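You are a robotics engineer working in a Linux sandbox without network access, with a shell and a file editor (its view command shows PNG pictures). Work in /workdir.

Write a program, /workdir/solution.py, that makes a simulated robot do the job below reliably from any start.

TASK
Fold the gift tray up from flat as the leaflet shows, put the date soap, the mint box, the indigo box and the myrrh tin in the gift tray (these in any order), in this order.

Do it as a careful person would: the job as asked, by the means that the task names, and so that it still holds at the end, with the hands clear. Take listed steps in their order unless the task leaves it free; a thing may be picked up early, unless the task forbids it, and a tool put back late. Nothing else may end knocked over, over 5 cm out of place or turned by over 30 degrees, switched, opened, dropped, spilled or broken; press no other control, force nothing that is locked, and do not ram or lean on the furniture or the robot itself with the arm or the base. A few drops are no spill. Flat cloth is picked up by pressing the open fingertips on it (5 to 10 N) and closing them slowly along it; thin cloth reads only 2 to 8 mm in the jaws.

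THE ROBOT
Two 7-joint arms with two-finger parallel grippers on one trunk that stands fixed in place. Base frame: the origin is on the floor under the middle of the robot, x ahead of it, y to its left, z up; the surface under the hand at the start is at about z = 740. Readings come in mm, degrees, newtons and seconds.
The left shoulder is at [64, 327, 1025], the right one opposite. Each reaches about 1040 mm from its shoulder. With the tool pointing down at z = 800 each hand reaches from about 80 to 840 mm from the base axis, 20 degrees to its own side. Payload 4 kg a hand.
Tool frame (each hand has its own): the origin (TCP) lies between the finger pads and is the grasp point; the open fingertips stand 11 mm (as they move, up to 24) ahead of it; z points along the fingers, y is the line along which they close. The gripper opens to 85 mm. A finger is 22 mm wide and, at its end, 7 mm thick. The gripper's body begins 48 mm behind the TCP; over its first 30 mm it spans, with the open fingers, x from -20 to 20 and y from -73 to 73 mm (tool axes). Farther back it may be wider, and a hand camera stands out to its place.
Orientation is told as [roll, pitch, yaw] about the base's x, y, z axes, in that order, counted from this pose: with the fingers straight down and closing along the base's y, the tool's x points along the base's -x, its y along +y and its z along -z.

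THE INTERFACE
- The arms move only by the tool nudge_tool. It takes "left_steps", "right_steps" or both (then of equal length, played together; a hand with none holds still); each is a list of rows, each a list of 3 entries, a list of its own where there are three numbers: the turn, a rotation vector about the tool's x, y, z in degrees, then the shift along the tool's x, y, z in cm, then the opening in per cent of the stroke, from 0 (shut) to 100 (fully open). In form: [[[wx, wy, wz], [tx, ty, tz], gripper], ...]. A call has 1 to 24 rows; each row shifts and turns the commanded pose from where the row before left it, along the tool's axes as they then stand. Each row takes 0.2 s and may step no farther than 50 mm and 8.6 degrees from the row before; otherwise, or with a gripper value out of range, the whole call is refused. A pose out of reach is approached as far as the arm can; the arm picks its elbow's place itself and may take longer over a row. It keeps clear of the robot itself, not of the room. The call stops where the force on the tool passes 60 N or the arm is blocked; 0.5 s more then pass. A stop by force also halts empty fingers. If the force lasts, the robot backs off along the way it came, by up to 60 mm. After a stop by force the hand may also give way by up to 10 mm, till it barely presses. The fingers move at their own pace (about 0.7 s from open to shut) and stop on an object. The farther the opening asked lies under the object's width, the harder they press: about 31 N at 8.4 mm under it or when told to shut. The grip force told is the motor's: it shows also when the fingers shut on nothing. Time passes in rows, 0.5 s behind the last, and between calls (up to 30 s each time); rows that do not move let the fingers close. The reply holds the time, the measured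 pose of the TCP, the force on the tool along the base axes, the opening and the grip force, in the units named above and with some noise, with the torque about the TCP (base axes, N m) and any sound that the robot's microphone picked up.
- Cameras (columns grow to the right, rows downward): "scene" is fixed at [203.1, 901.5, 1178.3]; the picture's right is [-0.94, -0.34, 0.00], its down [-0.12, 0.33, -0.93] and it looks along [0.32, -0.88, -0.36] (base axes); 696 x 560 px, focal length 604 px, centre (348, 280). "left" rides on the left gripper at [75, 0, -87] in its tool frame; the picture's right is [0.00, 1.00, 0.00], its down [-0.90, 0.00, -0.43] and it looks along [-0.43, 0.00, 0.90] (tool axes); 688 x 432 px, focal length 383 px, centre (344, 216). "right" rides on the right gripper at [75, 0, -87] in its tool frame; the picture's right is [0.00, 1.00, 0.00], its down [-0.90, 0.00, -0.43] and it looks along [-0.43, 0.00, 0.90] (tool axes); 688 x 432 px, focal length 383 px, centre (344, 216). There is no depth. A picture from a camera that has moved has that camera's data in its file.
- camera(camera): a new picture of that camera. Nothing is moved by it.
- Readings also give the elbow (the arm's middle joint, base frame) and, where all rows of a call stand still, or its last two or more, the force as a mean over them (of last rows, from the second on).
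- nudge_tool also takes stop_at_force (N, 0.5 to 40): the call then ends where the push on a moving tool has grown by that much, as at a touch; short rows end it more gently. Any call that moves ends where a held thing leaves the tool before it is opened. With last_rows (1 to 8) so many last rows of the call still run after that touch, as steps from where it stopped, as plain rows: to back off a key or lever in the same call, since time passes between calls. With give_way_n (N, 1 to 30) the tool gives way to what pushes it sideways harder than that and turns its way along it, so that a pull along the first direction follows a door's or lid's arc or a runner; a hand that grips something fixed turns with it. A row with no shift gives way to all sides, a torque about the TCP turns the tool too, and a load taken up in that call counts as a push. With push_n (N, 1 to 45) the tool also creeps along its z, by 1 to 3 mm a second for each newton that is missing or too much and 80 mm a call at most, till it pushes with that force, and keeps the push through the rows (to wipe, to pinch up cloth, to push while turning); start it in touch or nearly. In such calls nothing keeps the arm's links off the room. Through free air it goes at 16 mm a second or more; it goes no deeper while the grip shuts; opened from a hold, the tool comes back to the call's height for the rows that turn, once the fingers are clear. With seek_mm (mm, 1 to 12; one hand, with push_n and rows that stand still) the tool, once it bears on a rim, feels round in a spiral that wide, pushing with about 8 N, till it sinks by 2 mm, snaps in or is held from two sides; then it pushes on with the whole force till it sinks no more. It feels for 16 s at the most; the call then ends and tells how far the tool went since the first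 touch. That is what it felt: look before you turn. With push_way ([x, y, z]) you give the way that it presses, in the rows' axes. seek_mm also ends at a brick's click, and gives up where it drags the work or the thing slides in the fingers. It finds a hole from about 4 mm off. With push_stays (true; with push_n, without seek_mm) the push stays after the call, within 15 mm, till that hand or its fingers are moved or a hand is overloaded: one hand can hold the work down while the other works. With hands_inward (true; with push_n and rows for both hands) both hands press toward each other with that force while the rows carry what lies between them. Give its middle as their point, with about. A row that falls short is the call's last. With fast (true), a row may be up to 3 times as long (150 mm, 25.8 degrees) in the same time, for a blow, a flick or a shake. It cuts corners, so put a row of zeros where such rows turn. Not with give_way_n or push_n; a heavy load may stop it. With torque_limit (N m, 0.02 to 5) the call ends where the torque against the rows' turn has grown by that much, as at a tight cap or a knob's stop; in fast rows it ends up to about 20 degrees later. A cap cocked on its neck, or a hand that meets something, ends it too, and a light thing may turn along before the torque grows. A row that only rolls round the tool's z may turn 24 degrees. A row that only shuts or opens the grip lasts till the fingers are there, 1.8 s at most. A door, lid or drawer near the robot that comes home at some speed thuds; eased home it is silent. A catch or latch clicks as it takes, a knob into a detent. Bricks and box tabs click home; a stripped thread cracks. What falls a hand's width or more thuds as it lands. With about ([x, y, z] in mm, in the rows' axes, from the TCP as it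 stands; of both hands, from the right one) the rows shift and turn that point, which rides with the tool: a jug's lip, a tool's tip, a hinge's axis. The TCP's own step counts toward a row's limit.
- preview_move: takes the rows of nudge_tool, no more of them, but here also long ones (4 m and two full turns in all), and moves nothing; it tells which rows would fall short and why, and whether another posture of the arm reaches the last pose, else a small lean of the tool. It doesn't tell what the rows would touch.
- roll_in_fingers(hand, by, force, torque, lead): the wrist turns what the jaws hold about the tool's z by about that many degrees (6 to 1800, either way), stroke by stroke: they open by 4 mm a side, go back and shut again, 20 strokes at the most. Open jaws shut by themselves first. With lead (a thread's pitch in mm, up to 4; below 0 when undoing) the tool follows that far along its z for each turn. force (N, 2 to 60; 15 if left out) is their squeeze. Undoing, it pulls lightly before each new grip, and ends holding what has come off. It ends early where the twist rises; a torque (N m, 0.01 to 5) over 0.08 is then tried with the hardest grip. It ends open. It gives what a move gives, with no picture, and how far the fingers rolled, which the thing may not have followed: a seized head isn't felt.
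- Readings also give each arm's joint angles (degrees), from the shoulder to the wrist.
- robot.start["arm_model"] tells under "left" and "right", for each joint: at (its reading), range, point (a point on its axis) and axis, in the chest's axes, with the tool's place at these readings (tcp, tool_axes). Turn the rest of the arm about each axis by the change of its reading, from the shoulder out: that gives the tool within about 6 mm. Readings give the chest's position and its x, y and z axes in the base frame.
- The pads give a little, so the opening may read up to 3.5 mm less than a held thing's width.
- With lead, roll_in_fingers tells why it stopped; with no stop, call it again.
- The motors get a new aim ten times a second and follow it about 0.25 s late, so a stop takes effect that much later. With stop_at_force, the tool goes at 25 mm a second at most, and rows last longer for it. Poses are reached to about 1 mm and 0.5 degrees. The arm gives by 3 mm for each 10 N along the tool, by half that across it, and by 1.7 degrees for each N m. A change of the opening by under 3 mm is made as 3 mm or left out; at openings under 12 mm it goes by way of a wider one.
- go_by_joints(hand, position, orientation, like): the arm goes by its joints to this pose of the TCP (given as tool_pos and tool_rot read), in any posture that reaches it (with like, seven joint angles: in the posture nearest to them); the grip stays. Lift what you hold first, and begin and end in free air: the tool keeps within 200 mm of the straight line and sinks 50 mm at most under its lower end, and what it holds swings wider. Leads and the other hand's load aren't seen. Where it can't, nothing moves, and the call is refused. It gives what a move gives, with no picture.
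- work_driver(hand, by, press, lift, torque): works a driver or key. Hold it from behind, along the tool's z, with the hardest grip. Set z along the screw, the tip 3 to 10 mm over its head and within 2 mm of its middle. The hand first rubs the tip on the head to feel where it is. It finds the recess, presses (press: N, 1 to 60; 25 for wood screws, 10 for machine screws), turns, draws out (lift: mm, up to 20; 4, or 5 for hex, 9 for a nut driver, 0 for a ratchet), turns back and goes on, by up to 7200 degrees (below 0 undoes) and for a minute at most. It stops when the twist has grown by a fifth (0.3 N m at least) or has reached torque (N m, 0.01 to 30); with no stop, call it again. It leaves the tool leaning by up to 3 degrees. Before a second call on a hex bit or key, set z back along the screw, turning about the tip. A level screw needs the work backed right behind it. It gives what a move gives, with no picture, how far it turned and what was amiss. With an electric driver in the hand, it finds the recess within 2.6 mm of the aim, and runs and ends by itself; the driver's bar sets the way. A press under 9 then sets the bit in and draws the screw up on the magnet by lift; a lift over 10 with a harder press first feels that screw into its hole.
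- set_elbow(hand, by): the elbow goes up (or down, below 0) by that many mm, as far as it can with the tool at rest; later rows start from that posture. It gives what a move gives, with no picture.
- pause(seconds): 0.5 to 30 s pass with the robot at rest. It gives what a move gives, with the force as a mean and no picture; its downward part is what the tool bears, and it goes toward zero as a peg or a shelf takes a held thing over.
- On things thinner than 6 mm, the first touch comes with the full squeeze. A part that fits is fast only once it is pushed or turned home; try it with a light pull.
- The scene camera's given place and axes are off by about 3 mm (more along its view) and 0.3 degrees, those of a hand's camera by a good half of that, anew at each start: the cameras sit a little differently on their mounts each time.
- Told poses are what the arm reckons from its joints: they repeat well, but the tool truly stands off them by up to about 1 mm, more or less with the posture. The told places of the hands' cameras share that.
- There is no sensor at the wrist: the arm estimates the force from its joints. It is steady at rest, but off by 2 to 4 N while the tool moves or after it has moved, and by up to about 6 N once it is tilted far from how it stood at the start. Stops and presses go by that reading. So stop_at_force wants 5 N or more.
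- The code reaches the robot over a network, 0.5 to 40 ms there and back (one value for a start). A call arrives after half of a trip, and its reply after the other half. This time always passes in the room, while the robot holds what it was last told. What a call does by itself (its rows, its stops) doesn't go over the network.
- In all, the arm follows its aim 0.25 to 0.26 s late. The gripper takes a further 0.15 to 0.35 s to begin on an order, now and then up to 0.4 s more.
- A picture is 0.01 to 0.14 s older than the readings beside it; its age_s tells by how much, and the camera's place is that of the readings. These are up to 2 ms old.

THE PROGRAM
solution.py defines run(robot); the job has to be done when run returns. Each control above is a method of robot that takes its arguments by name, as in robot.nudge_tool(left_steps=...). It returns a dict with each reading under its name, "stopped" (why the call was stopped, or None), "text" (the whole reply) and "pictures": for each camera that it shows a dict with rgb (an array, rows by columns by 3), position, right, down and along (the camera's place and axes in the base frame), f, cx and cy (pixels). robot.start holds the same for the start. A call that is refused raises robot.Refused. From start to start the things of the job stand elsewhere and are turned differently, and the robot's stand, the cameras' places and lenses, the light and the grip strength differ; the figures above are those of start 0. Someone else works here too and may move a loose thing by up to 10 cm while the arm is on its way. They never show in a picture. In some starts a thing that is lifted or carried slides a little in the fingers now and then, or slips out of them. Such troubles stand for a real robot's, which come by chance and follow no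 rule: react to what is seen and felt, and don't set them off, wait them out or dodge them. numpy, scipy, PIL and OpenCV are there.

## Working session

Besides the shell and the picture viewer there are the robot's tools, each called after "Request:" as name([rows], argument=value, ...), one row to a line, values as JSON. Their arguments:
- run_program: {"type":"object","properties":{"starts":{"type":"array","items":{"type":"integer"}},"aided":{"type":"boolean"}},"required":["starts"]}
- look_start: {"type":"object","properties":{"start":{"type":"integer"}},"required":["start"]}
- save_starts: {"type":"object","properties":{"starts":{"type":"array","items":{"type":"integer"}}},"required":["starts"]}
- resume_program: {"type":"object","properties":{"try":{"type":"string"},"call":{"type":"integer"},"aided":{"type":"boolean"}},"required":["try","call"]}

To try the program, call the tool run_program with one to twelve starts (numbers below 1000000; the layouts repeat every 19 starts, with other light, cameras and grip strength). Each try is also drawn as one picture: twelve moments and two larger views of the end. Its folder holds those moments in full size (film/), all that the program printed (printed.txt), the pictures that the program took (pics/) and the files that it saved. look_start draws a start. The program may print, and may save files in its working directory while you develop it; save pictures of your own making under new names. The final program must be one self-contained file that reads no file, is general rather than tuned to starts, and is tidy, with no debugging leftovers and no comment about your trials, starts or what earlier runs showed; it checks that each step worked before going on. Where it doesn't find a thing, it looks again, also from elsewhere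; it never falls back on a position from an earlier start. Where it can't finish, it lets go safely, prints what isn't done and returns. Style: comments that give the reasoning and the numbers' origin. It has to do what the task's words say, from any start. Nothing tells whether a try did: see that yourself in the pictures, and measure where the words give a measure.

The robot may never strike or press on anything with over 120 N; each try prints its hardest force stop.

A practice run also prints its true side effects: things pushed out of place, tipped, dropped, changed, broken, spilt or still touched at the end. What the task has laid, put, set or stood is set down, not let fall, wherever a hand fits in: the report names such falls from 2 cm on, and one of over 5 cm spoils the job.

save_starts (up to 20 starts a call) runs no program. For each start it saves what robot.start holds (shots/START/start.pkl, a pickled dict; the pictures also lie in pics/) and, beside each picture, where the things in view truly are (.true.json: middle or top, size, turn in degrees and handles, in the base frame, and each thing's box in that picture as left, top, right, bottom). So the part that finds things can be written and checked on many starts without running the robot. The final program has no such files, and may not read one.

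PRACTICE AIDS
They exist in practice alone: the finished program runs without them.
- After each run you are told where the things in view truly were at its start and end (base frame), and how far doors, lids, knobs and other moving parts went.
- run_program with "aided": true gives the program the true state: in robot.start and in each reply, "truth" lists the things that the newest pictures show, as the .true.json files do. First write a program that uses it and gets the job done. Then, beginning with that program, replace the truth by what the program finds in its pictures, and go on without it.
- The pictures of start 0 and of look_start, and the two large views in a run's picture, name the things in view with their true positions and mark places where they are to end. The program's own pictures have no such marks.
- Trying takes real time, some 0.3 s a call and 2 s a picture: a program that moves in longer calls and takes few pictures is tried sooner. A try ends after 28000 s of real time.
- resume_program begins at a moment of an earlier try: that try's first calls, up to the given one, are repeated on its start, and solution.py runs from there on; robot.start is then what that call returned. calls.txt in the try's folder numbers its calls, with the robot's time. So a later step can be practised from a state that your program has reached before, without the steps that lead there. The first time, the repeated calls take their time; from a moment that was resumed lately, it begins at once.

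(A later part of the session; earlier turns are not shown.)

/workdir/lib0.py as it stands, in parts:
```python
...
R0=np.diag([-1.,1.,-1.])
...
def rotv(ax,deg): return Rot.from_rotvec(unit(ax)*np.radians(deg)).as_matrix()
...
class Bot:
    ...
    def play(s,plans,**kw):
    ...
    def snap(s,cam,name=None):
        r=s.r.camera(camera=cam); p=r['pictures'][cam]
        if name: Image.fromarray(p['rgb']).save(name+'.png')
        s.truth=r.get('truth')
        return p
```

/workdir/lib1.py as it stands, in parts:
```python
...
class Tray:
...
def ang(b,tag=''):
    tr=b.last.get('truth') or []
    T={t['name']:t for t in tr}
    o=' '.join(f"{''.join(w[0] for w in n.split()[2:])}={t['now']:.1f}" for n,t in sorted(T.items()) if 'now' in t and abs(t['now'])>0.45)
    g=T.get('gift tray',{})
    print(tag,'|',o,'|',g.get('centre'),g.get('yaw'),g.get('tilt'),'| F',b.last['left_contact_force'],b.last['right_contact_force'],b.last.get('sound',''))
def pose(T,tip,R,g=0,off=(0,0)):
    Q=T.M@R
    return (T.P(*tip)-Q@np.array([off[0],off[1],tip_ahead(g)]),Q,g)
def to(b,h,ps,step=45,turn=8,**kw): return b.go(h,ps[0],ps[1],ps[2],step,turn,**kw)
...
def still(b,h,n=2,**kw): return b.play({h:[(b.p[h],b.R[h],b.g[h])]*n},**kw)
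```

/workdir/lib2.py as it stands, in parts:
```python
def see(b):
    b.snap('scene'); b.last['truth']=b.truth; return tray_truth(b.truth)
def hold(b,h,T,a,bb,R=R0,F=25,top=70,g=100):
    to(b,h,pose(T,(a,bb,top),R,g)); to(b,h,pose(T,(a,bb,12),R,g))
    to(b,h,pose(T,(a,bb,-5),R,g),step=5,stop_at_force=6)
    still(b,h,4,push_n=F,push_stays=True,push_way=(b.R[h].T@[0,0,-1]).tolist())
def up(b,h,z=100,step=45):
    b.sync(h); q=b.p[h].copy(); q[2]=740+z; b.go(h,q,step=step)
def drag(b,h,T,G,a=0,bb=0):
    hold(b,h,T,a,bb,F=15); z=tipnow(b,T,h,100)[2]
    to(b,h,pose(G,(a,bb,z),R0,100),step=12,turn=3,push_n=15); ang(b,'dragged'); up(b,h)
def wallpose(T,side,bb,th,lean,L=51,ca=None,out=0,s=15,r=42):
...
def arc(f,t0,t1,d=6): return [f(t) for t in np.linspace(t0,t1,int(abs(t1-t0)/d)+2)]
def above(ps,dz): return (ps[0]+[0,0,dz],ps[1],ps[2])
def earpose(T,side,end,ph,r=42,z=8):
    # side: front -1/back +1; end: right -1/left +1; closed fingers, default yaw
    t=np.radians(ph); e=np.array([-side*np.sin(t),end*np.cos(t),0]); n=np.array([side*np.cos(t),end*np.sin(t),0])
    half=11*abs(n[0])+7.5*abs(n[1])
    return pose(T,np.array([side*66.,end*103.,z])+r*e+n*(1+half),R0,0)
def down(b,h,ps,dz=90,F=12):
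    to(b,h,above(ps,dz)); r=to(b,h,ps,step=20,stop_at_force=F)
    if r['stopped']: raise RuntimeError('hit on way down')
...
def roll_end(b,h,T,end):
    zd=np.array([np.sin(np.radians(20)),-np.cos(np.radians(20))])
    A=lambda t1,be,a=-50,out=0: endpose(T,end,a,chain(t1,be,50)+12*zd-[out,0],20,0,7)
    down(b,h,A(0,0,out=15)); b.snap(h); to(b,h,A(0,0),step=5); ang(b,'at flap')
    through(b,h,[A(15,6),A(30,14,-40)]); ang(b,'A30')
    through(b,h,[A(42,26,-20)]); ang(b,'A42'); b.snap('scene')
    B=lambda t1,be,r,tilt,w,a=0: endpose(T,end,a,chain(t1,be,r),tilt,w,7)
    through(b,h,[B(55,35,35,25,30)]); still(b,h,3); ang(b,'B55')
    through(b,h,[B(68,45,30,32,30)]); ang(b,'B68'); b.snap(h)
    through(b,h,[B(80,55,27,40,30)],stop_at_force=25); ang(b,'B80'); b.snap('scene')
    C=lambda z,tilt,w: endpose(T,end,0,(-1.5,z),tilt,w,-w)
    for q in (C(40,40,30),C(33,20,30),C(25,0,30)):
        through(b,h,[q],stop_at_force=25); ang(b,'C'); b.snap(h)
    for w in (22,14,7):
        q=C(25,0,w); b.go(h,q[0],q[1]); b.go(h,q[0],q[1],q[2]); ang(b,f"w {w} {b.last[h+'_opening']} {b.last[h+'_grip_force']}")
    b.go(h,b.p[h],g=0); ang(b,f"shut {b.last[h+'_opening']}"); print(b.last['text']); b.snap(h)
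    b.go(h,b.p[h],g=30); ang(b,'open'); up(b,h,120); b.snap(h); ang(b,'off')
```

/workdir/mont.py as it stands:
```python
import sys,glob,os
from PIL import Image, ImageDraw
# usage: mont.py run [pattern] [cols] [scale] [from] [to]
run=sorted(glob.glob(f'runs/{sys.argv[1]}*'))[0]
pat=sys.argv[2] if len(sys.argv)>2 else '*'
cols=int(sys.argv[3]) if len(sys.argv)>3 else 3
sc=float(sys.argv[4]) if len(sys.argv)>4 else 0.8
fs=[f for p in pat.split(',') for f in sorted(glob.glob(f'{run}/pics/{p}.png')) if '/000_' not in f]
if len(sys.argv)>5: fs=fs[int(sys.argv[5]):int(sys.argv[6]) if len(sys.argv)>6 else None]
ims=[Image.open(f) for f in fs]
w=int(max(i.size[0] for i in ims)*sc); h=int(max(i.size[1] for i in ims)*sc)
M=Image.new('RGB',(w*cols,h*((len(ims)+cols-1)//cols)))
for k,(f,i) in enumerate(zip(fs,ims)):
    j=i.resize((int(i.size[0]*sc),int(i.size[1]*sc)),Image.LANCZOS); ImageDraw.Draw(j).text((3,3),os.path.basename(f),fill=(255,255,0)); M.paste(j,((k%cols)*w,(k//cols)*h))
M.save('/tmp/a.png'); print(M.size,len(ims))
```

View /tmp/a.png

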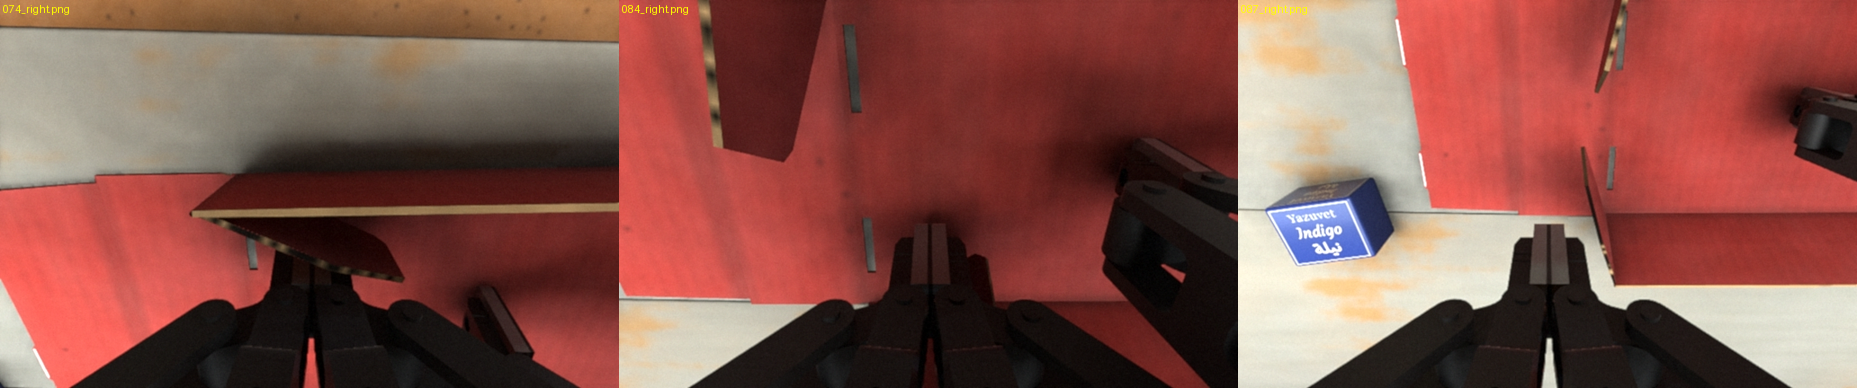

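View /workdir/runs/017_start0/film.png

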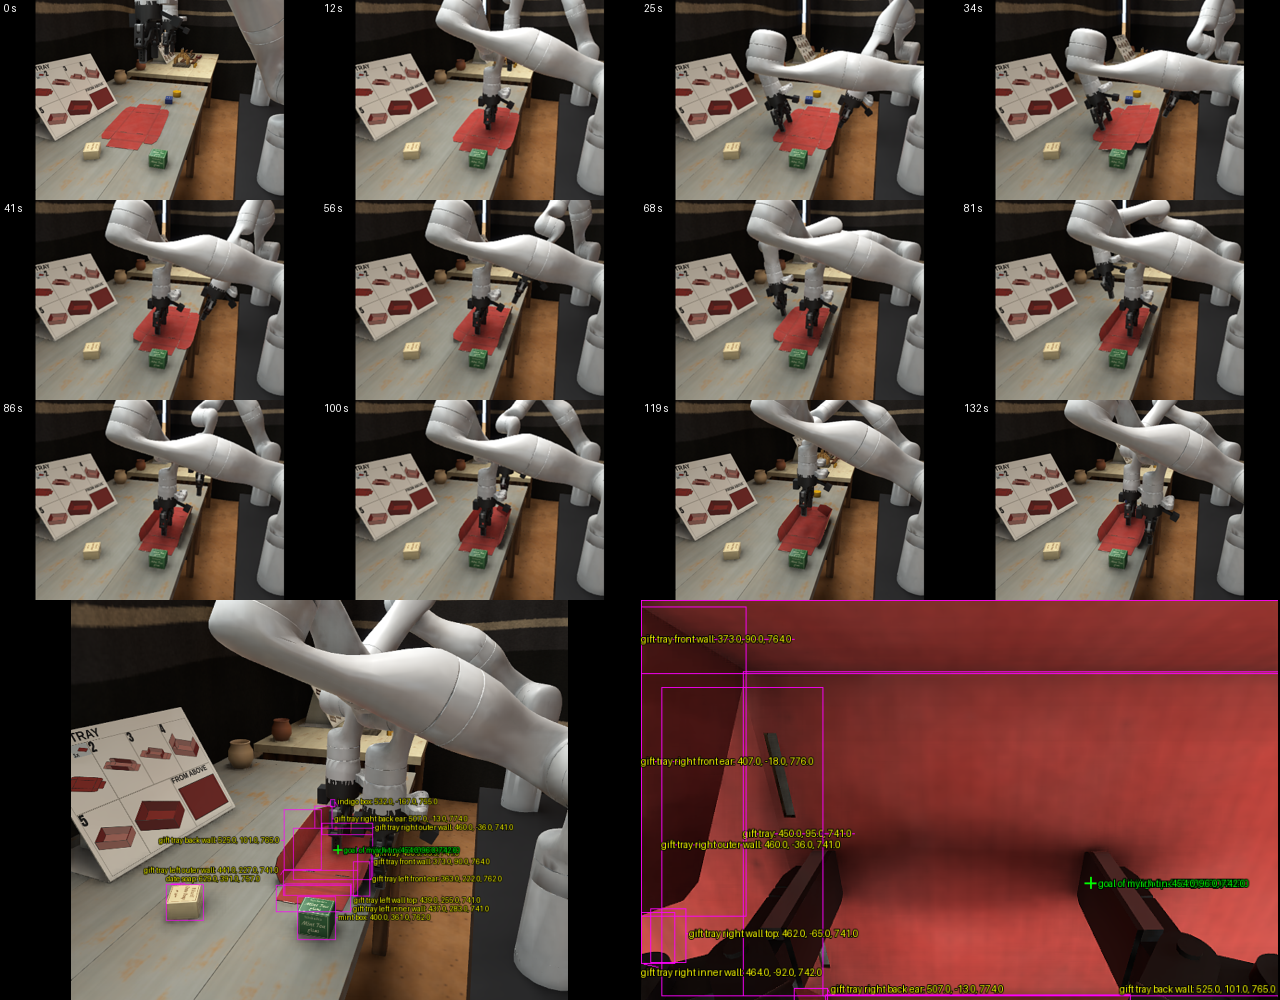

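```bash
cd /workdir; cp exp.py exp_full.py; sed -n 40,58p runs/017*/calls.txt; cat > exp.py <<'E'
def run(robot):
    b=Bot(robot); b.g['right']=0; b.g['left']=100; T=see(b); ang(b,'start')
    hold(b,'left',T,10,45,top=30)
    f=lambda th,out=0: wallpose(T,-1,-55,th,20,out=out)
    def inside(th):
        t=np.radians(th); return pose(T,(-66-40*np.cos(t)+1,-55,1+40*np.sin(t)),rotv([0,1,0],10)@R0,0,(11,0))
    down(b,'right',inside(100),80)
    for th in (70,60):
        b.play({'right':arc(inside,100,th)}); still(b,'right',4); ang(b,f'out {th}')
        b.play({'right':arc(inside,th,100)}); still(b,'right',4); ang(b,f'  rel')
    up(b,'right',120); down(b,'right',f(45),80)
    for th in (70,80,90,110):
        b.play({'right':arc(f,45,th)}); still(b,'right',4); ang(b,f'in {th}')
        b.play({'right':arc(f,th,45)}); still(b,'right',4); ang(b,f'  rel')
    up(b,'right',120)
    h='right'
    for side in (-1,1):
        f=lambda ph: earpose(T,side,-1,ph,z=24)
        down(b,h,f(-50),100)
        p=-50
        for ph in (0,30,60,90,120,150,120,90,65):
            b.play({h:arc(f,p,ph,10)}); ang(b,f'ear {ph}'); p=ph
        up(b,h,110); ang(b,'off')
E
cat lib0.py lib1.py lib2.py exp.py > solution.py
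```

```text
40 58.7 s nudge_tool
41 59.6 s nudge_tool
42 61.0 s nudge_tool
43 63.4 s nudge_tool
44 68.5 s nudge_tool
45 69.8 s nudge_tool
46 75.1 s nudge_tool
47 76.0 s nudge_tool
48 79.0 s nudge_tool
49 79.9 s nudge_tool
50 80.6 s nudge_tool
51 80.6 s camera
52 81.5 s nudge_tool
53 82.2 s nudge_tool
54 83.2 s nudge_tool
55 84.5 s nudge_tool
56 86.4 s nudge_tool
57 90.9 s nudge_tool
58 94.6 s nudge_tool
```

Request:
resume_program(try="017_start0", call=51, aided=true)

```text
start 0: the program ran to its end; ended at 181 s after 59 calls; force stops 0; side effects: gift tray is still touched; picture: runs/018_start0/film.png
truly, at the start (base frame, mm): gift tray middle [586.0, 111.0, 741.0], turned -82.0 degrees; date soap middle [629.0, 391.0, 757.0], turned 117.0 degrees; gift tray inside top [590.0, 111.0, 742.0], turned -82.0 degrees; mint box middle [400.0, 361.0, 762.0], turned -174.0 degrees; indigo box middle [532.0, -167.0, 755.0], turned 102.0 degrees; myrrh tin middle [519.0, -281.0, 756.0], turned -143.0 degrees; gift tray right front ear middle [515.0, -33.0, 741.0], turned to 0.0 degrees (shut 90.0, open 0.0); gift tray right inner wall middle [612.0, -76.0, 741.0], turned to 0.0 degrees (shut 90.0, open 0.0); gift tray right wall top middle [608.0, -48.0, 741.0], turned to 0.0 degrees (shut 90.0, open 0.0); gift tray right outer wall middle [604.0, -20.0, 741.0], turned to 0.0 degrees (shut 90.0, open 0.0); gift tray left front ear middle [478.0, 230.0, 741.0], turned to 0.0 degrees (shut 90.0, open 0.0); gift tray left inner wall middle [560.0, 297.0, 741.0], turned to 0.0 degrees (shut 90.0, open 0.0); gift tray left wall top middle [564.0, 270.0, 741.0], turned to 0.0 degrees (shut 90.0, open 0.0); gift tray right back ear middle [694.0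, -8.0, 741.0], turned to 0.0 degrees (shut 90.0, open 0.0); gift tray left outer wall middle [568.0, 241.0, 741.0], turned to 0.0 degrees (shut 90.0, open 0.0); gift tray front wall middle [495.0, 98.0, 741.0], turned to 0.0 degrees (shut 90.0, open 0.0)
truly, at the end (base frame, mm): gift tray middle [449.0, 93.0, 741.0], turned -87.0 degrees; date soap middle [629.0, 391.0, 757.0], turned 117.0 degrees; gift tray inside top [453.0, 93.0, 742.0], turned -87.0 degrees; mint box middle [400.0, 361.0, 762.0], turned -174.0 degrees; indigo box middle [532.0, -167.0, 755.0], turned 102.0 degrees; gift tray right back ear middle [502.0, -17.0, 773.0], turned to 71.4 degrees (shut 90.0, open 0.0); gift tray back wall middle [522.0, 97.0, 766.0], turned to 72.4 degrees (shut 90.0, open 0.0); gift tray left outer wall middle [441.0, 225.0, 741.0], turned to 0.0 degrees (shut 90.0, open 0.0); gift tray front wall middle [375.0, 89.0, 766.0], turned to 72.5 degrees (shut 90.0, open 0.0); gift tray left back ear middle [515.0, 230.0, 764.0], turned to -2.1 degrees (shut 90.0, open 0.0); gift tray right front ear middle [408.0, -22.0, 773.0], turned to 72.4 degrees (shut 90.0, open 0.0); gift tray right outer wall middle [456.0, -39.0, 741.0], turned to 0.0 degrees (shut 90.0, open 0.0); gift tray left wall top middle [439.0, 253.0, 741.0], turned to -0.0 degrees (shut 90.0, open 0.0); gift tray right wall top middle [458.0, -67.0, 741.0], turned to -0.0 degrees (shut 90.0, open 0.0); gift tray left front ear middle [366.0, 221.0, 764.0], turned to -2.9 degrees (shut 90.0, open 0.0); gift tray right inner wall middle [460.0, -95.0, 741.0], turned to -0.0 degrees (shut 90.0, open 0.0)
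truly, parts that move: gift tray right front ear turns from 90 (shut) to 0 (open) degrees: 0 at the start, -16.4 to 142.4 on the way, 72.4 at the end; gift tray right inner wall turns from 90 (shut) to 0 (open) degrees: 0 at the start, 0 to 0 on the way, -0 at the end; gift tray right wall top turns from 90 (shut) to 0 (open) degrees: 0 at the start, 0 to 0 on the way, -0 at the end; gift tray right outer wall turns from 90 (shut) to 0 (open) degrees: 0 at the start, 0 to 0.5 on the way, 0 at the end; gift tray left front ear turns from 90 (shut) to 0 (open) degrees: 0 at the start, -16.4 to 0.1 on the way, -2.9 at the end; gift tray left inner wall turns from 90 (shut) to 0 (open) degrees: 0 at the start, 0 to 0 on the way, -0 at the end; gift tray left wall top turns from 90 (shut) to 0 (open) degrees: 0 at the start, 0 to 0 on the way, -0 at the end; gift tray right back ear turns from 90 (shut) to 0 (open) degrees: 0 at the start, -15.1 to 139.9 on the way, 71.4 at the end
] 
ear 0 | bw=76.6 fw=82.2 lbe=-2.1 lfe=-2.9 rfe=10.1 | [448.0, 93.0, 741.0] -87.0 0 | F [-4.2, 1.3, 25.9] [-1.9, -1.1, 0.6] 
ear 30 | bw=76.6 fw=89.1 lbe=-2.1 lfe=-2.9 rfe=29.2 | [448.0, 93.0, 741.0] -87.0 0 | F [-4.0, 1.2, 26.0] [-1.9, -0.5, 0.6] 
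ear 60 | bw=76.6 fw=88.9 lbe=-2.1 rbe=-2.1 rfe=63.3 | [448.0, 93.0, 741.0] -87.0 0 | F [-4.0, 1.3, 25.9] [-1.1, -2.2, 1.0] 
ear 90 | bw=76.6 fw=87.3 lbe=-2.1 rbe=-2.1 rfe=97.4 | [448.0, 93.0, 741.0] -87.0 0 | F [-4.1, 1.1, 26.2] [-1.0, -2.9, 0.2] 
ear 120 | bw=76.6 fw=81.3 lbe=-2.1 rbe=-2.1 rfe=118.9 | [448.0, 93.0, 741.0] -87.0 0 | F [-3.9, 1.1, 25.9] [-0.4, -1.3, 0.5] 
ear 150 | bw=76.6 fw=74.4 lbe=-2.1 lfe=-2.9 rbe=-2.1 rfe=142.4 | [448.0, 93.0, 741.0] -87.0 0 | F [-3.8, 1.2, 25.7] [1.7, -2.2, 0.3] 
ear 120 | bw=76.6 fw=72.5 lbe=-2.1 rbe=-2.1 rfe=116.7 | [448.0, 93.0, 741.0] -87.0 0 | F [-3.9, 1.2, 25.9] [-0.1, 0.7, -0.8] 
ear 90 | bw=76.6 fw=72.5 lbe=-2.1 rbe=-2.1 rfe=95.4 | [448.0, 93.0, 741.0] -87.0 0 | F [-3.8, 1.2, 25.7] [0.3, 0.3, 1.6] 
ear 65 | bw=76.6 fw=72.5 lbe=-2.1 rbe=-2.1 rfe=73.7 | [448.0, 93.0, 741.0] -87.0 0 | F [-3.8, 1.1, 25.7] [-0.8, 1.0, 0.6] 
off | bw=76.6 fw=72.5 lbe=-2.1 lfe=-2.9 rfe=72.4 | [448.0, 93.0, 741.0] -87.0 0 | F [-3.7, 1.0, 25.7] [1.5, -1.3, 0.0] 
ear 0 | bw=82.9 fw=72.5 lbe=-2.1 lfe=-2.9 rbe=9.1 | [448.0, 93.0, 741.0] -87.0 0 | F [-3.6, 1.1, 25.7] [0.6, 1.0, 2.4] 
ear 30 | bw=89.7 fw=72.5 lbe=-2.1 rbe=30.3 rfe=72.4 | [448.0, 93.0, 741.0] -87.0 0 | F [-3.5, 1.0, 25.6] [2.5, -1.1, 1.4] 
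ear 60 | bw=90.9 fw=72.5 lbe=-2.1 rbe=64.3 rfe=72.4 | [448.0, 93.0, 741.0] -87.0 0 | F [-3.5, 1.1, 25.6] [2.8, -0.4, -0.2] 
ear 90 | bw=88.0 fw=72.5 lbe=-2.1 rbe=99.4 rfe=72.4 | [448.0, 93.0, 741.0] -87.0 0 | F [-3.4, 0.8, 25.5] [-0.1, -1.8, 0.0] 
ear 120 | bw=80.2 fw=72.5 lbe=-2.1 rbe=120.5 rfe=72.4 | [448.0, 93.0, 741.0] -87.0 0 | F [-3.5, 1.0, 25.7] [0.3, -2.7, 1.2] 
ear 150 | bw=73.5 fw=72.5 lbe=-2.1 lfe=-2.9 rbe=139.9 rfe=72.4 | [448.0, 93.0, 741.0] -87.0 0 | F [-3.1, 3.8, 25.5] [-4.1, -7.5, 2.8] 
ear 120 | bw=72.4 fw=72.5 lbe=-2.1 rbe=118.7 rfe=72.4 | [449.0, 93.0, 741.0] -87.0 0 | F [-3.1, 0.5, 24.8] [0.3, 0.1, 0.7] 
ear 90 | bw=72.4 fw=72.5 lbe=-2.1 rbe=97.7 rfe=72.4 | [449.0, 93.0, 741.0] -87.0 0 | F [-3.1, 0.5, 24.8] [0.4, 0.3, 0.6] 
ear 65 | bw=72.4 fw=72.5 lbe=-2.1 rbe=75.3 rfe=72.4 | [449.0, 93.0, 741.0] -87.0 0 | F [-3.1, 0.6, 24.8] [-1.3, 0.8, 1.7] 
off | bw=72.4 fw=72.5 lbe=-2.1 lfe=-2.9 rbe=71.4 rfe=72.4 | [449.0, 93.0, 741.0] -87.0 0 | F [-3.0, 0.4, 24.6] [-0.3, -1.9, -0.4]
```

```bash
cd /workdir; head -15 runs/018*/printed.txt | cut -c1-140
```

```text
start | bw=76.6 fw=76.9 lbe=-2.2 lfe=-2.9 rbe=-2.2 rfe=-2.9 | [447.0, 94.0, 741.0] -86.0 0 | F [-0.8, -0.8, 7.9] [1.0, -1.9, 0.1] 
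out 70 | bw=76.6 fw=70.8 lbe=-2.2 lfe=-2.9 rfe=-2.9 | [448.0, 94.0, 741.0] -87.0 0 | F [-4.5, 2.7, 24.6] [2.6, -1.1, 1.0] 
  rel | bw=76.6 fw=70.8 lbe=-2.2 lfe=-2.9 rbe=-2.2 rfe=-2.9 | [448.0, 94.0, 741.0] -87.0 0 | F [-4.4, 2.6, 24.5] [-1.9, 0.0, 0.2] 
out 60 | bw=76.6 fw=59.9 lbe=-2.2 lfe=-2.9 rfe=-2.9 | [448.0, 94.0, 741.0] -87.0 0 | F [-4.3, 2.5, 24.4] [2.7, -0.2, 1.7] 
  rel | bw=76.6 fw=59.9 lbe=-2.2 lfe=-2.9 rfe=-2.9 | [448.0, 94.0, 741.0] -87.0 0 | F [-4.2, 2.5, 24.4] [0.1, -2.1, 1.7] 
in 70 | bw=76.6 fw=72.0 lbe=-2.1 lfe=-2.9 rfe=-2.9 | [448.0, 93.0, 741.0] -87.0 0 | F [-4.0, 1.2, 23.6] [-0.7, -0.1, -0.1] 
  rel | bw=76.6 fw=72.0 lbe=-2.1 lfe=-2.9 rfe=-2.9 | [448.0, 93.0, 741.0] -87.0 0 | F [-3.9, 1.1, 23.7] [0.5, -1.2, 1.8] 
in 80 | bw=76.6 fw=81.2 lbe=-2.1 lfe=-2.9 rfe=-2.9 | [448.0, 93.0, 741.0] -87.0 0 | F [-3.9, 1.1, 23.5] [-2.7, 0.1, -0.7] 
  rel | bw=76.6 fw=76.9 lbe=-2.1 lfe=-2.9 rfe=-2.9 | [448.0, 93.0, 741.0] -87.0 0 | F [-3.8, 1.0, 23.6] [-0.1, -0.8, 2.4] 
in 90 | bw=76.6 fw=90.8 lbe=-2.1 lfe=-2.9 rfe=-2.9 | [448.0, 93.0, 741.0] -87.0 0 | F [-3.7, 0.9, 23.5] [-3.2, 0.1, 0.7] 
  rel | bw=76.6 fw=76.9 lbe=-2.1 lfe=-2.9 rfe=-2.9 | [448.0, 93.0, 741.0] -87.0 0 | F [-3.6, 0.9, 23.4] [-0.8, 1.0, 1.0] 
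in 110 | bw=76.6 fw=109.8 lbe=-2.1 lfe=-2.9 rfe=-2.9 | [448.0, 93.0, 741.0] -87.0 0 | F [-3.7, 1.1, 23.8] [-3.9, -0.4, 1.0] 
  rel | bw=76.6 fw=76.9 lbe=-2.1 lfe=-2.9 rfe=-2.9 | [448.0, 93.0, 741.0] -87.0 0 | F [-3.7, 0.9, 23.8] [1.0, 1.4, 1.9] 
ear 0 | bw=76.6 fw=82.2 lbe=-2.1 lfe=-2.9 rfe=10.1 | [448.0, 93.0, 741.0] -87.0 0 | F [-4.2, 1.3, 25.9] [-1.9, -1.1, 0.6] 
ear 30 | bw=76.6 fw=89.1 lbe=-2.1 lfe=-2.9 rfe=29.2 | [448.0, 93.0, 741.0] -87.0 0 | F [-4.0, 1.2, 26.0] [-1.9, -0.5, 0.6] 
```

```bash
cd /workdir; python - <<'E'
s=open('lib2.py').read()
s=s.replace("def earpose(T,side,end,ph,r=42,z=8):","def earpose(T,side,end,ph,r=38,z=24):")
s=s.replace("+r*e+n*(1+half),R0,0)","+r*e+n*(1+half),rotv([1,0,0],-end*np.interp(ph,[60,120],[0,10]))@R0,0)")
open('lib2.py','w').write(s)
E
cat > exp.py <<'E'
def run(robot):
    b=Bot(robot); b.g['right']=0; b.g['left']=100; T=see(b); ang(b,'start')
    for h,o,end in (('right','left',-1),('left','right',1)):
        if end>0: to(b,'left',pose(T,(0,200,110),R0,0))
        hold(b,o,T,0,-48*end,top=110 if end>0 else 30)
        for side in (-1,1):
            f=lambda ph: earpose(T,side,end,ph)
            down(b,h,f(-50),90)
            b.play({h:arc(f,-50,160,10)}); ang(b,'ear 160')
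            b.play({h:arc(f,160,60,10)}); up(b,h,110); ang(b,'  back'); 
        b.snap(h); up(b,o,110); T=see(b)
    to(b,'left',pose(T,(0,250,150),R0,100))
    drag(b,'right',T,Tray((376,95),2.7)); T=see(b); print(T.c,T.yaw)
    to(b,'right',pose(T,(0,-200,120),R0,0))
    hold(b,'left',T,10,45,top=110)
    roll_end(b,'right',T,-1)
    up(b,'left'); see(b); ang(b,'end')
E
cat lib0.py lib1.py lib2.py exp.py > solution.py
```

```text
(no output)
```

Request:
resume_program(try="017_start0", call=51, aided=true)

```text
start 0: the program crashed; ended at 178 s after 52 calls; force stops 0; side effects: gift tray is still touched; picture: runs/019_start0/film.png
truly, at the start (base frame, mm): gift tray middle [586.0, 111.0, 741.0], turned -82.0 degrees; date soap middle [629.0, 391.0, 757.0], turned 117.0 degrees; gift tray inside top [590.0, 111.0, 742.0], turned -82.0 degrees; mint box middle [400.0, 361.0, 762.0], turned -174.0 degrees; indigo box middle [532.0, -167.0, 755.0], turned 102.0 degrees; myrrh tin middle [519.0, -281.0, 756.0], turned -143.0 degrees; gift tray right front ear middle [515.0, -33.0, 741.0], turned to 0.0 degrees (shut 90.0, open 0.0); gift tray right inner wall middle [612.0, -76.0, 741.0], turned to 0.0 degrees (shut 90.0, open 0.0); gift tray right wall top middle [608.0, -48.0, 741.0], turned to 0.0 degrees (shut 90.0, open 0.0); gift tray right outer wall middle [604.0, -20.0, 741.0], turned to 0.0 degrees (shut 90.0, open 0.0); gift tray left front ear middle [478.0, 230.0, 741.0], turned to 0.0 degrees (shut 90.0, open 0.0); gift tray left inner wall middle [560.0, 297.0, 741.0], turned to 0.0 degrees (shut 90.0, open 0.0); gift tray left wall top middle [564.0, 270.0, 741.0], turned to 0.0 degrees (shut 90.0, open 0.0);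 gift tray right back ear middle [694.0, -8.0, 741.0], turned to 0.0 degrees (shut 90.0, open 0.0); gift tray left outer wall middle [568.0, 241.0, 741.0], turned to 0.0 degrees (shut 90.0, open 0.0); gift tray front wall middle [495.0, 98.0, 741.0], turned to 0.0 degrees (shut 90.0, open 0.0)
truly, at the end (base frame, mm): gift tray middle [390.0, 98.0, 741.0], turned -89.0 degrees; date soap middle [629.0, 391.0, 757.0], turned 117.0 degrees; gift tray inside top [394.0, 98.0, 742.0], turned -89.0 degrees; mint box middle [400.0, 361.0, 762.0], turned -174.0 degrees; indigo box middle [532.0, -167.0, 755.0], turned 102.0 degrees; gift tray right inner wall middle [394.0, -91.0, 741.0], turned to -0.0 degrees (shut 90.0, open 0.0); gift tray left back ear middle [431.0, 210.0, 771.0], turned to 74.9 degrees (shut 90.0, open 0.0); gift tray back wall middle [462.0, 99.0, 766.0], turned to 77.1 degrees (shut 90.0, open 0.0); gift tray left front ear middle [341.0, 207.0, 773.0], turned to 76.5 degrees (shut 90.0, open 0.0); gift tray left outer wall middle [387.0, 229.0, 741.0], turned to 0.0 degrees (shut 90.0, open 0.0); gift tray front wall middle [316.0, 96.0, 766.0], turned to 72.6 degrees (shut 90.0, open 0.0); gift tray right wall top middle [394.0, -63.0, 741.0], turned to -0.0 degrees (shut 90.0, open 0.0); gift tray left wall top middle [386.0, 258.0, 741.0], turned to -0.0 degrees (shut 90.0, open 0.0); gift tray right outer wall middle [393.0, -34.0, 741.0], turned to 0.1 degrees (shut 90.0, open 0.0); gift tray right front ear middle [346.0, -14.0, 773.0], turned to 76.4 degrees (shut 90.0, open 0.0); gift tray left inner wall middle [386.0, 286.0, 741.0], turned to -0.0 degrees (shut 90.0, open 0.0)
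truly, parts that move: gift tray right front ear turns from 90 (shut) to 0 (open) degrees: 0 at the start, 0 to 76.8 on the way, 76.4 at the end; gift tray right inner wall turns from 90 (shut) to 0 (open) degrees: 0 at the start, 0 to 0 on the way, -0 at the end; gift tray right wall top turns from 90 (shut) to 0 (open) degrees: 0 at the start, 0 to 0 on the way, -0 at the end; gift tray right outer wall turns from 90 (shut) to 0 (open) degrees: 0 at the start, 0 to 0.1 on the way, 0.1 at the end; gift tray left front ear turns from 90 (shut) to 0 (open) degrees: 0 at the start, -2.9 to 150.1 on the way, 76.5 at the end; gift tray left inner wall turns from 90 (shut) to 0 (open) degrees: 0 at the start, 0 to 0 on the way, -0 at the end; gift tray left wall top turns from 90 (shut) to 0 (open) degrees: 0 at the start, 0 to 0 on the way, -0 at the end; gift tray right back ear turns from 90 (shut) to 0 (open) degrees: 0 at the start, -2.2 to 150.6 on the way, 76.5 at the end
start | bw=76.6 fw=76.9 lbe=-2.2 lfe=-2.9 rbe=-2.2 | [447.0, 94.0, 741.0] -86.0 0 | F [-0.8, -0.8, 7.9] [1.0, -1.9, 0.1] 
ear 160 | bw=76.6 fw=73.4 lbe=-2.2 lfe=-2.9 rbe=-2.2 | [448.0, 94.0, 741.0] -86.0 0 | F [-4.5, 2.7, 25.4] [1.3, -2.3, 0.4] 
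  back | bw=76.6 fw=72.8 lbe=-2.2 lfe=-2.9 rbe=-2.2 | [448.0, 94.0, 741.0] -86.0 0 | F [-4.3, 1.8, 25.3] [0.2, -0.7, -0.1] 
ear 160 | bw=72.7 fw=72.8 lbe=-2.1 lfe=-2.9 rbe=150.6 | [448.0, 94.0, 741.0] -87.0 0 | F [-3.6, 1.3, 25.0] [-0.9, -1.5, -0.4] 
  back | bw=72.4 fw=72.8 lbe=-2.1 lfe=-2.9 rbe=76.9 | [448.0, 94.0, 741.0] -87.0 0 | F [-3.6, 1.2, 24.7] [-0.5, -0.4, 0.2] 
ear 160 | bw=72.4 fw=73.7 lfe=150.1 rbe=76.9 rfe=76.7 | [448.0, 94.0, 741.0] -87.0 0 | F [2.4, 0.8, 0.0] [-5.4, -5.6, 25.0] 
  back | bw=72.4 fw=72.6 lfe=76.9 rbe=76.9 rfe=76.7 | [448.0, 94.0, 741.0] -86.0 0 | F [-0.4, -1.2, -1.1] [-5.2, -5.6, 25.2] 
ear 160 | bw=72.2 fw=72.6 lbe=152.2 lfe=76.8 rbe=76.9 rfe=76.7 | [448.0, 94.0, 741.0] -86.0 0 | F [0.4, 1.3, -0.7] [-5.4, -5.4, 25.1] 
  back | bw=71.8 fw=72.6 lbe=77.9 lfe=76.8 rbe=76.9 rfe=76.7 | [448.0, 94.0, 741.0] -86.0 0 | F [-0.3, 0.2, -1.1] [-5.2, -5.3, 24.9] 
dragged | bw=71.8 fw=72.6 lbe=77.5 lfe=76.5 rbe=76.5 rfe=76.4 | [388.0, 98.0, 741.0] -87.0 0 | F [0.4, 0.2, -1.3] [6.3, 0.7, 15.5] 
[388.  98. 740.] 3.0
Traceback (most recent call last):
  File "solution.py", line 155, in run
    roll_end(b,'right',T,-1)
    ~~~~~~~~^^^^^^^^^^^^^^^^
  File "solution.py", line 126, in roll_end
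    down(b,h,A(0,0,out=15)); b.snap(h); to(b,h,A(0,0),step=5); ang(b,'at flap')
    ~~~~^^^^^^^^^^^^^^^^^^^
  File "solution.py", line 111, in down
    if r['stopped']: raise RuntimeError('hit on way down')
                     ^^^^^^^^^^^^^^^^^^^^^^^^^^^^^^^^^^^^^
RuntimeError: hit on way down
```

View /workdir/runs/019_start0/film.png

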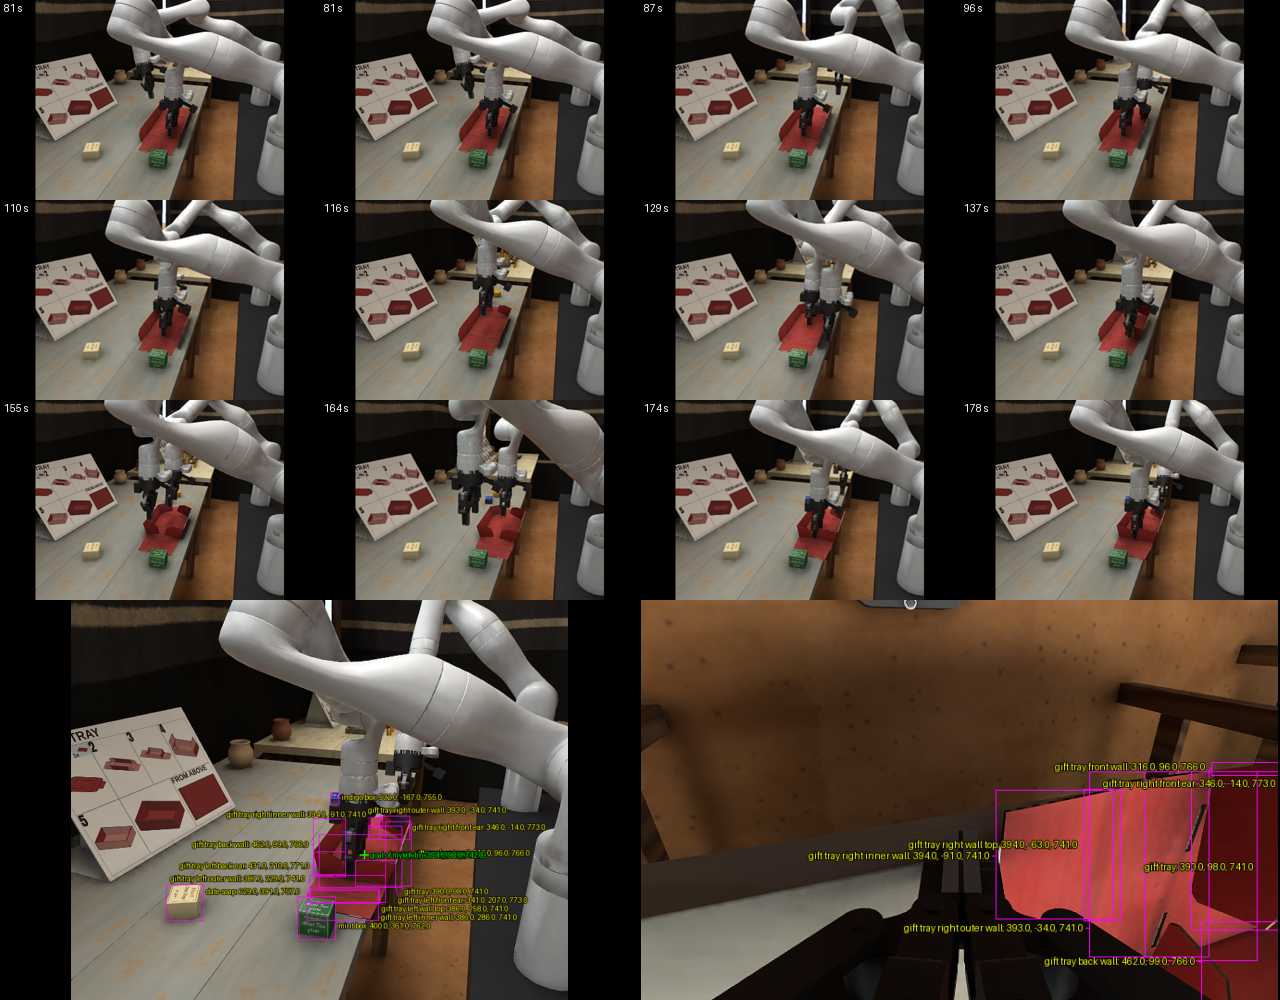

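```bash
cd /workdir; tail -16 runs/019*/calls.txt; head -3 runs/019*/calls.txt
```

```text
88 156.7 s nudge_tool
89 157.6 s nudge_tool
90 158.5 s nudge_tool
91 159.5 s nudge_tool
92 160.9 s nudge_tool
93 162.7 s nudge_tool
94 163.8 s nudge_tool
95 164.5 s nudge_tool
96 164.5 s camera
97 166.0 s nudge_tool
98 168.3 s nudge_tool
99 170.2 s nudge_tool
100 171.6 s nudge_tool
101 172.9 s nudge_tool
102 174.2 s nudge_tool
103 178.1 s nudge_tool
1 1.3 s nudge_tool
2 4.2 s nudge_tool
3 5.9 s nudge_tool
```

```bash
cd /workdir; sed -i 's/A=lambda t1,be,a=-50,out=0/A=lambda t1,be,a=-60,out=0/; s/A(30,14,-40)/A(30,14,-45)/' lib2.py; cat > exp.py <<'E'
def run(robot):
    b=Bot(robot); b.g['right']=100; b.g['left']=100; T=see(b); ang(b,'start')
    to(b,'right',pose(T,(0,-200,120),R0,0))
    hold(b,'left',T,10,45,top=110); T=see(b)
    roll_end(b,'right',T,-1)
    up(b,'left'); see(b); ang(b,'end')
E
cat lib0.py lib1.py lib2.py exp.py > solution.py
```

```text
(no output)
```

Request:
resume_program(try="019_start0", call=96, aided=true)

```text
start 0: the program ran to its end; ended at 202 s after 39 calls; force stops 0; side effects: none; picture: runs/020_start0/film.png
truly, at the start (base frame, mm): gift tray middle [586.0, 111.0, 741.0], turned -82.0 degrees; date soap middle [629.0, 391.0, 757.0], turned 117.0 degrees; gift tray inside top [590.0, 111.0, 742.0], turned -82.0 degrees; mint box middle [400.0, 361.0, 762.0], turned -174.0 degrees; indigo box middle [532.0, -167.0, 755.0], turned 102.0 degrees; myrrh tin middle [519.0, -281.0, 756.0], turned -143.0 degrees; gift tray right front ear middle [515.0, -33.0, 741.0], turned to 0.0 degrees (shut 90.0, open 0.0); gift tray right inner wall middle [612.0, -76.0, 741.0], turned to 0.0 degrees (shut 90.0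, open 0.0); gift tray right wall top middle [608.0, -48.0, 741.0], turned to 0.0 degrees (shut 90.0, open 0.0); gift tray right outer wall middle [604.0, -20.0, 741.0], turned to 0.0 degrees (shut 90.0, open 0.0); gift tray left front ear middle [478.0, 230.0, 741.0], turned to 0.0 degrees (shut 90.0, open 0.0); gift tray left inner wall middle [560.0, 297.0, 741.0], turned to 0.0 degrees (shut 90.0, open 0.0); gift tray left wall top middle [564.0, 270.0, 741.0], turned to 0.0 degrees (shut 90.0, open 0.0); gift tray right back ear middle [694.0, -8.0, 741.0], turned to 0.0 degrees (shut 90.0, open 0.0); gift tray left outer wall middle [568.0, 241.0, 741.0], turned to 0.0 degrees (shut 90.0, open 0.0); gift tray front wall middle [495.0, 98.0, 741.0], turned to 0.0 degrees (shut 90.0, open 0.0)
truly, at the end (base frame, mm): gift tray middle [392.0, 98.0, 741.0], turned -89.0 degrees; date soap middle [629.0, 391.0, 757.0], turned 117.0 degrees; gift tray inside top [396.0, 98.0, 742.0], turned -89.0 degrees; mint box middle [400.0, 361.0, 762.0], turned -174.0 degrees; indigo box middle [532.0, -167.0, 755.0], turned 102.0 degrees; myrrh tin middle [519.0, -281.0, 756.0], turned -143.0 degrees; gift tray left back ear middle [433.0, 209.0, 771.0], turned to 76.1 degrees (shut 90.0, open 0.0); gift tray left front ear middle [343.0, 207.0, 773.0], turned to 76.4 degrees (shut 90.0, open 0.0); gift tray right front ear middle [348.0, -17.0, 773.0], turned to 69.1 degrees (shut 90.0, open 0.0); gift tray right back ear middle [439.0, -11.0, 771.0], turned to 76.0 degrees (shut 90.0, open 0.0); gift tray back wall middle [464.0, 100.0, 766.0], turned to 77.0 degrees (shut 90.0, open 0.0); gift tray front wall middle [318.0, 96.0, 766.0], turned to 72.6 degrees (shut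 90.0, open 0.0); gift tray left outer wall middle [389.0, 230.0, 741.0], turned to 0.0 degrees (shut 90.0, open 0.0); gift tray right outer wall middle [395.0, -34.0, 741.0], turned to 0.0 degrees (shut 90.0, open 0.0); gift tray right wall top middle [396.0, -62.0, 741.0], turned to 8.3 degrees (shut 90.0, open 0.0); gift tray right inner wall middle [397.0, -90.0, 747.0], turned to 2.7 degrees (shut 90.0, open 0.0)
truly, parts that move: gift tray right front ear turns from 90 (shut) to 0 (open) degrees: 0 at the start, 0 to 76.4 on the way, 69.1 at the end; gift tray right inner wall turns from 90 (shut) to 0 (open) degrees: 0 at the start, 0 to 18.2 on the way, 2.7 at the end; gift tray right wall top turns from 90 (shut) to 0 (open) degrees: 0 at the start, 0 to 30.4 on the way, 8.3 at the end; gift tray right outer wall turns from 90 (shut) to 0 (open) degrees: 0 at the start, 0 to 6.2 on the way, 0 at the end; gift tray left front ear turns from 90 (shut) to 0 (open) degrees: 0 at the start, -2.9 to 150.1 on the way, 76.4 at the end; gift tray left inner wall turns from 90 (shut) to 0 (open) degrees: 0 at the start, 0 to 0 on the way, -0 at the end; gift tray left wall top turns from 90 (shut) to 0 (open) degrees: 0 at the start, 0 to 0 on the way, -0 at the end; gift tray right back ear turns from 90 (shut) to 0 (open) degrees: 0 at the start, -2.2 to 150.6 on the way, 76 at the end
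80 | bw=77.1 fw=72.6 lbe=76.1 lfe=76.4 rbe=76.5 rfe=76.4 riw=2.7 rwt=8.3 | [393.0, 98.0, 741.0] -89.0 0 | F [-1.4, 2.8, 24.0] [-0.8, -0.6, 1.2] 
C | bw=77.1 fw=72.6 lbe=76.1 lfe=76.4 rbe=76.5 rfe=76.4 riw=2.7 rwt=8.3 | [393.0, 98.0, 741.0] -89.0 0 | F [-1.4, 2.6, 23.6] [-1.4, -2.0, 0.8] 
C | bw=77.1 fw=72.6 lbe=76.1 lfe=76.4 rbe=76.5 rfe=75.4 riw=2.7 rwt=8.3 | [393.0, 98.0, 741.0] -89.0 0 | F [-1.2, 2.5, 23.2] [0.1, -1.4, 0.0] 
C | bw=77.1 fw=72.6 lbe=76.1 lfe=76.4 rbe=76.5 rfe=75.4 riw=2.7 rwt=8.3 | [393.0, 98.0, 741.0] -89.0 0 | F [-1.3, 2.4, 23.6] [-0.7, -1.4, 0.2] 
w 22 21.9 0.0 | bw=77.1 fw=72.6 lbe=76.1 lfe=76.4 rbe=76.4 rfe=73.8 riw=2.7 rwt=8.3 | [393.0, 98.0, 741.0] -89.0 0 | F [-1.4, 2.7, 23.8] [-0.8, -0.4, 0.8] 
w 14 14.1 0.1 | bw=77.1 fw=72.6 lbe=76.1 lfe=76.4 rbe=76.4 rfe=73.8 riw=2.7 rwt=8.3 | [393.0, 98.0, 741.0] -89.0 0 | F [-1.4, 2.7, 23.7] [-1.5, 1.1, 1.4] 
w 7 6.0 0.1 | bw=77.0 fw=72.6 lbe=76.1 lfe=76.4 rbe=76.0 rfe=73.8 riw=2.7 rwt=8.3 | [393.0, 98.0, 741.0] -89.0 0 | F [-1.3, 2.6, 23.7] [-1.7, 0.8, 0.8] 
shut 0.0 | bw=77.0 fw=72.6 lbe=76.1 lfe=76.4 rbe=76.0 rfe=73.8 riw=2.7 rwt=8.3 | [393.0, 98.0, 741.0] -89.0 0 | F [-1.3, 2.6, 23.7] [-2.0, 0.8, 0.8] 
time_s: 198.1
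left_tool_pos: [396.5, 144.6, 751.9]
left_tool_rot: [0.4, -0.5, 3.3]
left_contact_force: [-1.3, 2.6, 23.7]
left_mean force: [-1.31, 2.61, 23.72]
left_still pressing with: 25
left_ft_torque: [0.2, 0.23, 0.17]
left_opening: 86.1
left_grip_force: 1.7
left_joint angles: [163.9, -66.5, 108.5, 120.3, 77.7, 63.5, 79.2]
left_elbow: [432.0, 423.1, 1198.1]
right_tool_pos: [393.2, -4.9, 789.8]
right_tool_rot: [-0.1, -0.3, 1.0]
right_contact_force: [-2.0, 0.8, 0.8]
right_mean force: [-1.94, 0.86, 0.78]
right_ft_torque: [-0.16, -0.01, -0.13]
right_opening: 0.0
right_grip_force: 25.0
right_joint angles: [29.8, 42.7, -22.4, 101.1, 23.7, 40.8, 116.0]
right_elbow: [309.0, -194.2, 1336.0]
right joints allow a turn about the tool's z of: [360.0, -90.0]
chest position: [-0.3, -0.1, 1024.8]
chest axes: [[1.0, 0.0, 0.0003], [0.0, 1.0, 0.0001], [-0.0003, -0.0001, 1.0]]
open | bw=77.0 fw=72.6 lbe=76.1 lfe=76.4 rbe=76.0 rfe=69.5 riw=2.7 rwt=8.3 | [393.0, 98.0, 741.0] -89.0 0 | F [-1.3, 2.6, 23.7] [-1.0, 0.5, 0.7] 
off | bw=77.0 fw=72.6 lbe=76.1 lfe=76.4 rbe=76.0 rfe=69.1 riw=2.7 rwt=8.3 | [393.0, 98.0, 741.0] -89.0 0 | F [-1.3, 2.6, 23.7] [-0.2, 0.1, 0.1] 
end | bw=77.0 fw=72.6 lbe=76.1 lfe=76.4 rbe=76.0 rfe=69.1 riw=2.7 rwt=8.3 | [392.0, 98.0, 741.0] -89.0 0 | F [-0.3, -0.2, -1.5] [0.4, -0.1, 0.9]
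```

```bash
cd /workdir; head -9 runs/020*/printed.txt | cut -c1-170; python mont.py 020 '*' 3 0.9 2 8
```

```text
start | bw=71.8 fw=72.6 lbe=77.5 lfe=76.5 rbe=76.5 rfe=76.4 | [388.0, 98.0, 741.0] -87.0 0 | F [0.4, -0.1, -1.0] [1.4, -1.0, 0.4] 
at flap | bw=79.1 fw=72.6 lbe=77.2 lfe=76.5 rfe=76.4 | [391.0, 98.0, 741.0] -89.0 0 | F [-3.7, 3.9, 24.9] [-1.8, -13.2, 1.5] 
A30 | bw=78.0 fw=72.6 lbe=76.4 lfe=76.4 rbe=76.5 rfe=76.4 riw=18.2 row=6.2 rwt=30.4 | [393.0, 98.0, 741.0] -89.0 0 | F [-1.5, 3.2, 22.8] [-0.4, -4.6, 0.1] 
A42 | bw=77.9 fw=72.6 lbe=76.3 lfe=76.4 rbe=76.5 rfe=76.4 riw=2.7 rwt=8.3 | [393.0, 98.0, 741.0] -89.0 0 | F [-1.5, 2.7, 23.7] [-2.4, -2.3, 0.2] 
B55 | bw=77.8 fw=72.6 lbe=76.2 lfe=76.4 rbe=76.5 rfe=76.4 riw=2.7 rwt=8.3 | [393.0, 98.0, 741.0] -89.0 0 | F [-1.5, 2.7, 23.7] [-3.6, -0.2, 1.3] 
B68 | bw=77.2 fw=72.6 lbe=76.1 lfe=76.4 rbe=76.5 rfe=76.4 riw=2.7 rwt=8.3 | [393.0, 98.0, 741.0] -89.0 0 | F [-1.4, 2.6, 23.8] [-1.1, -1.7, 1.7] 
B80 | bw=77.1 fw=72.6 lbe=76.1 lfe=76.4 rbe=76.5 rfe=76.4 riw=2.7 rwt=8.3 | [393.0, 98.0, 741.0] -89.0 0 | F [-1.4, 2.8, 24.0] [-0.8, -0.6, 1.2] 
C | bw=77.1 fw=72.6 lbe=76.1 lfe=76.4 rbe=76.5 rfe=76.4 riw=2.7 rwt=8.3 | [393.0, 98.0, 741.0] -89.0 0 | F [-1.4, 2.6, 23.6] [-1.4, -2.0, 0.8] 
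C | bw=77.1 fw=72.6 lbe=76.1 lfe=76.4 rbe=76.5 rfe=75.4 riw=2.7 rwt=8.3 | [393.0, 98.0, 741.0] -89.0 0 | F [-1.2, 2.5, 23.2] [0.1, -1.4, 0.0] 
(1878, 1008) 6
```

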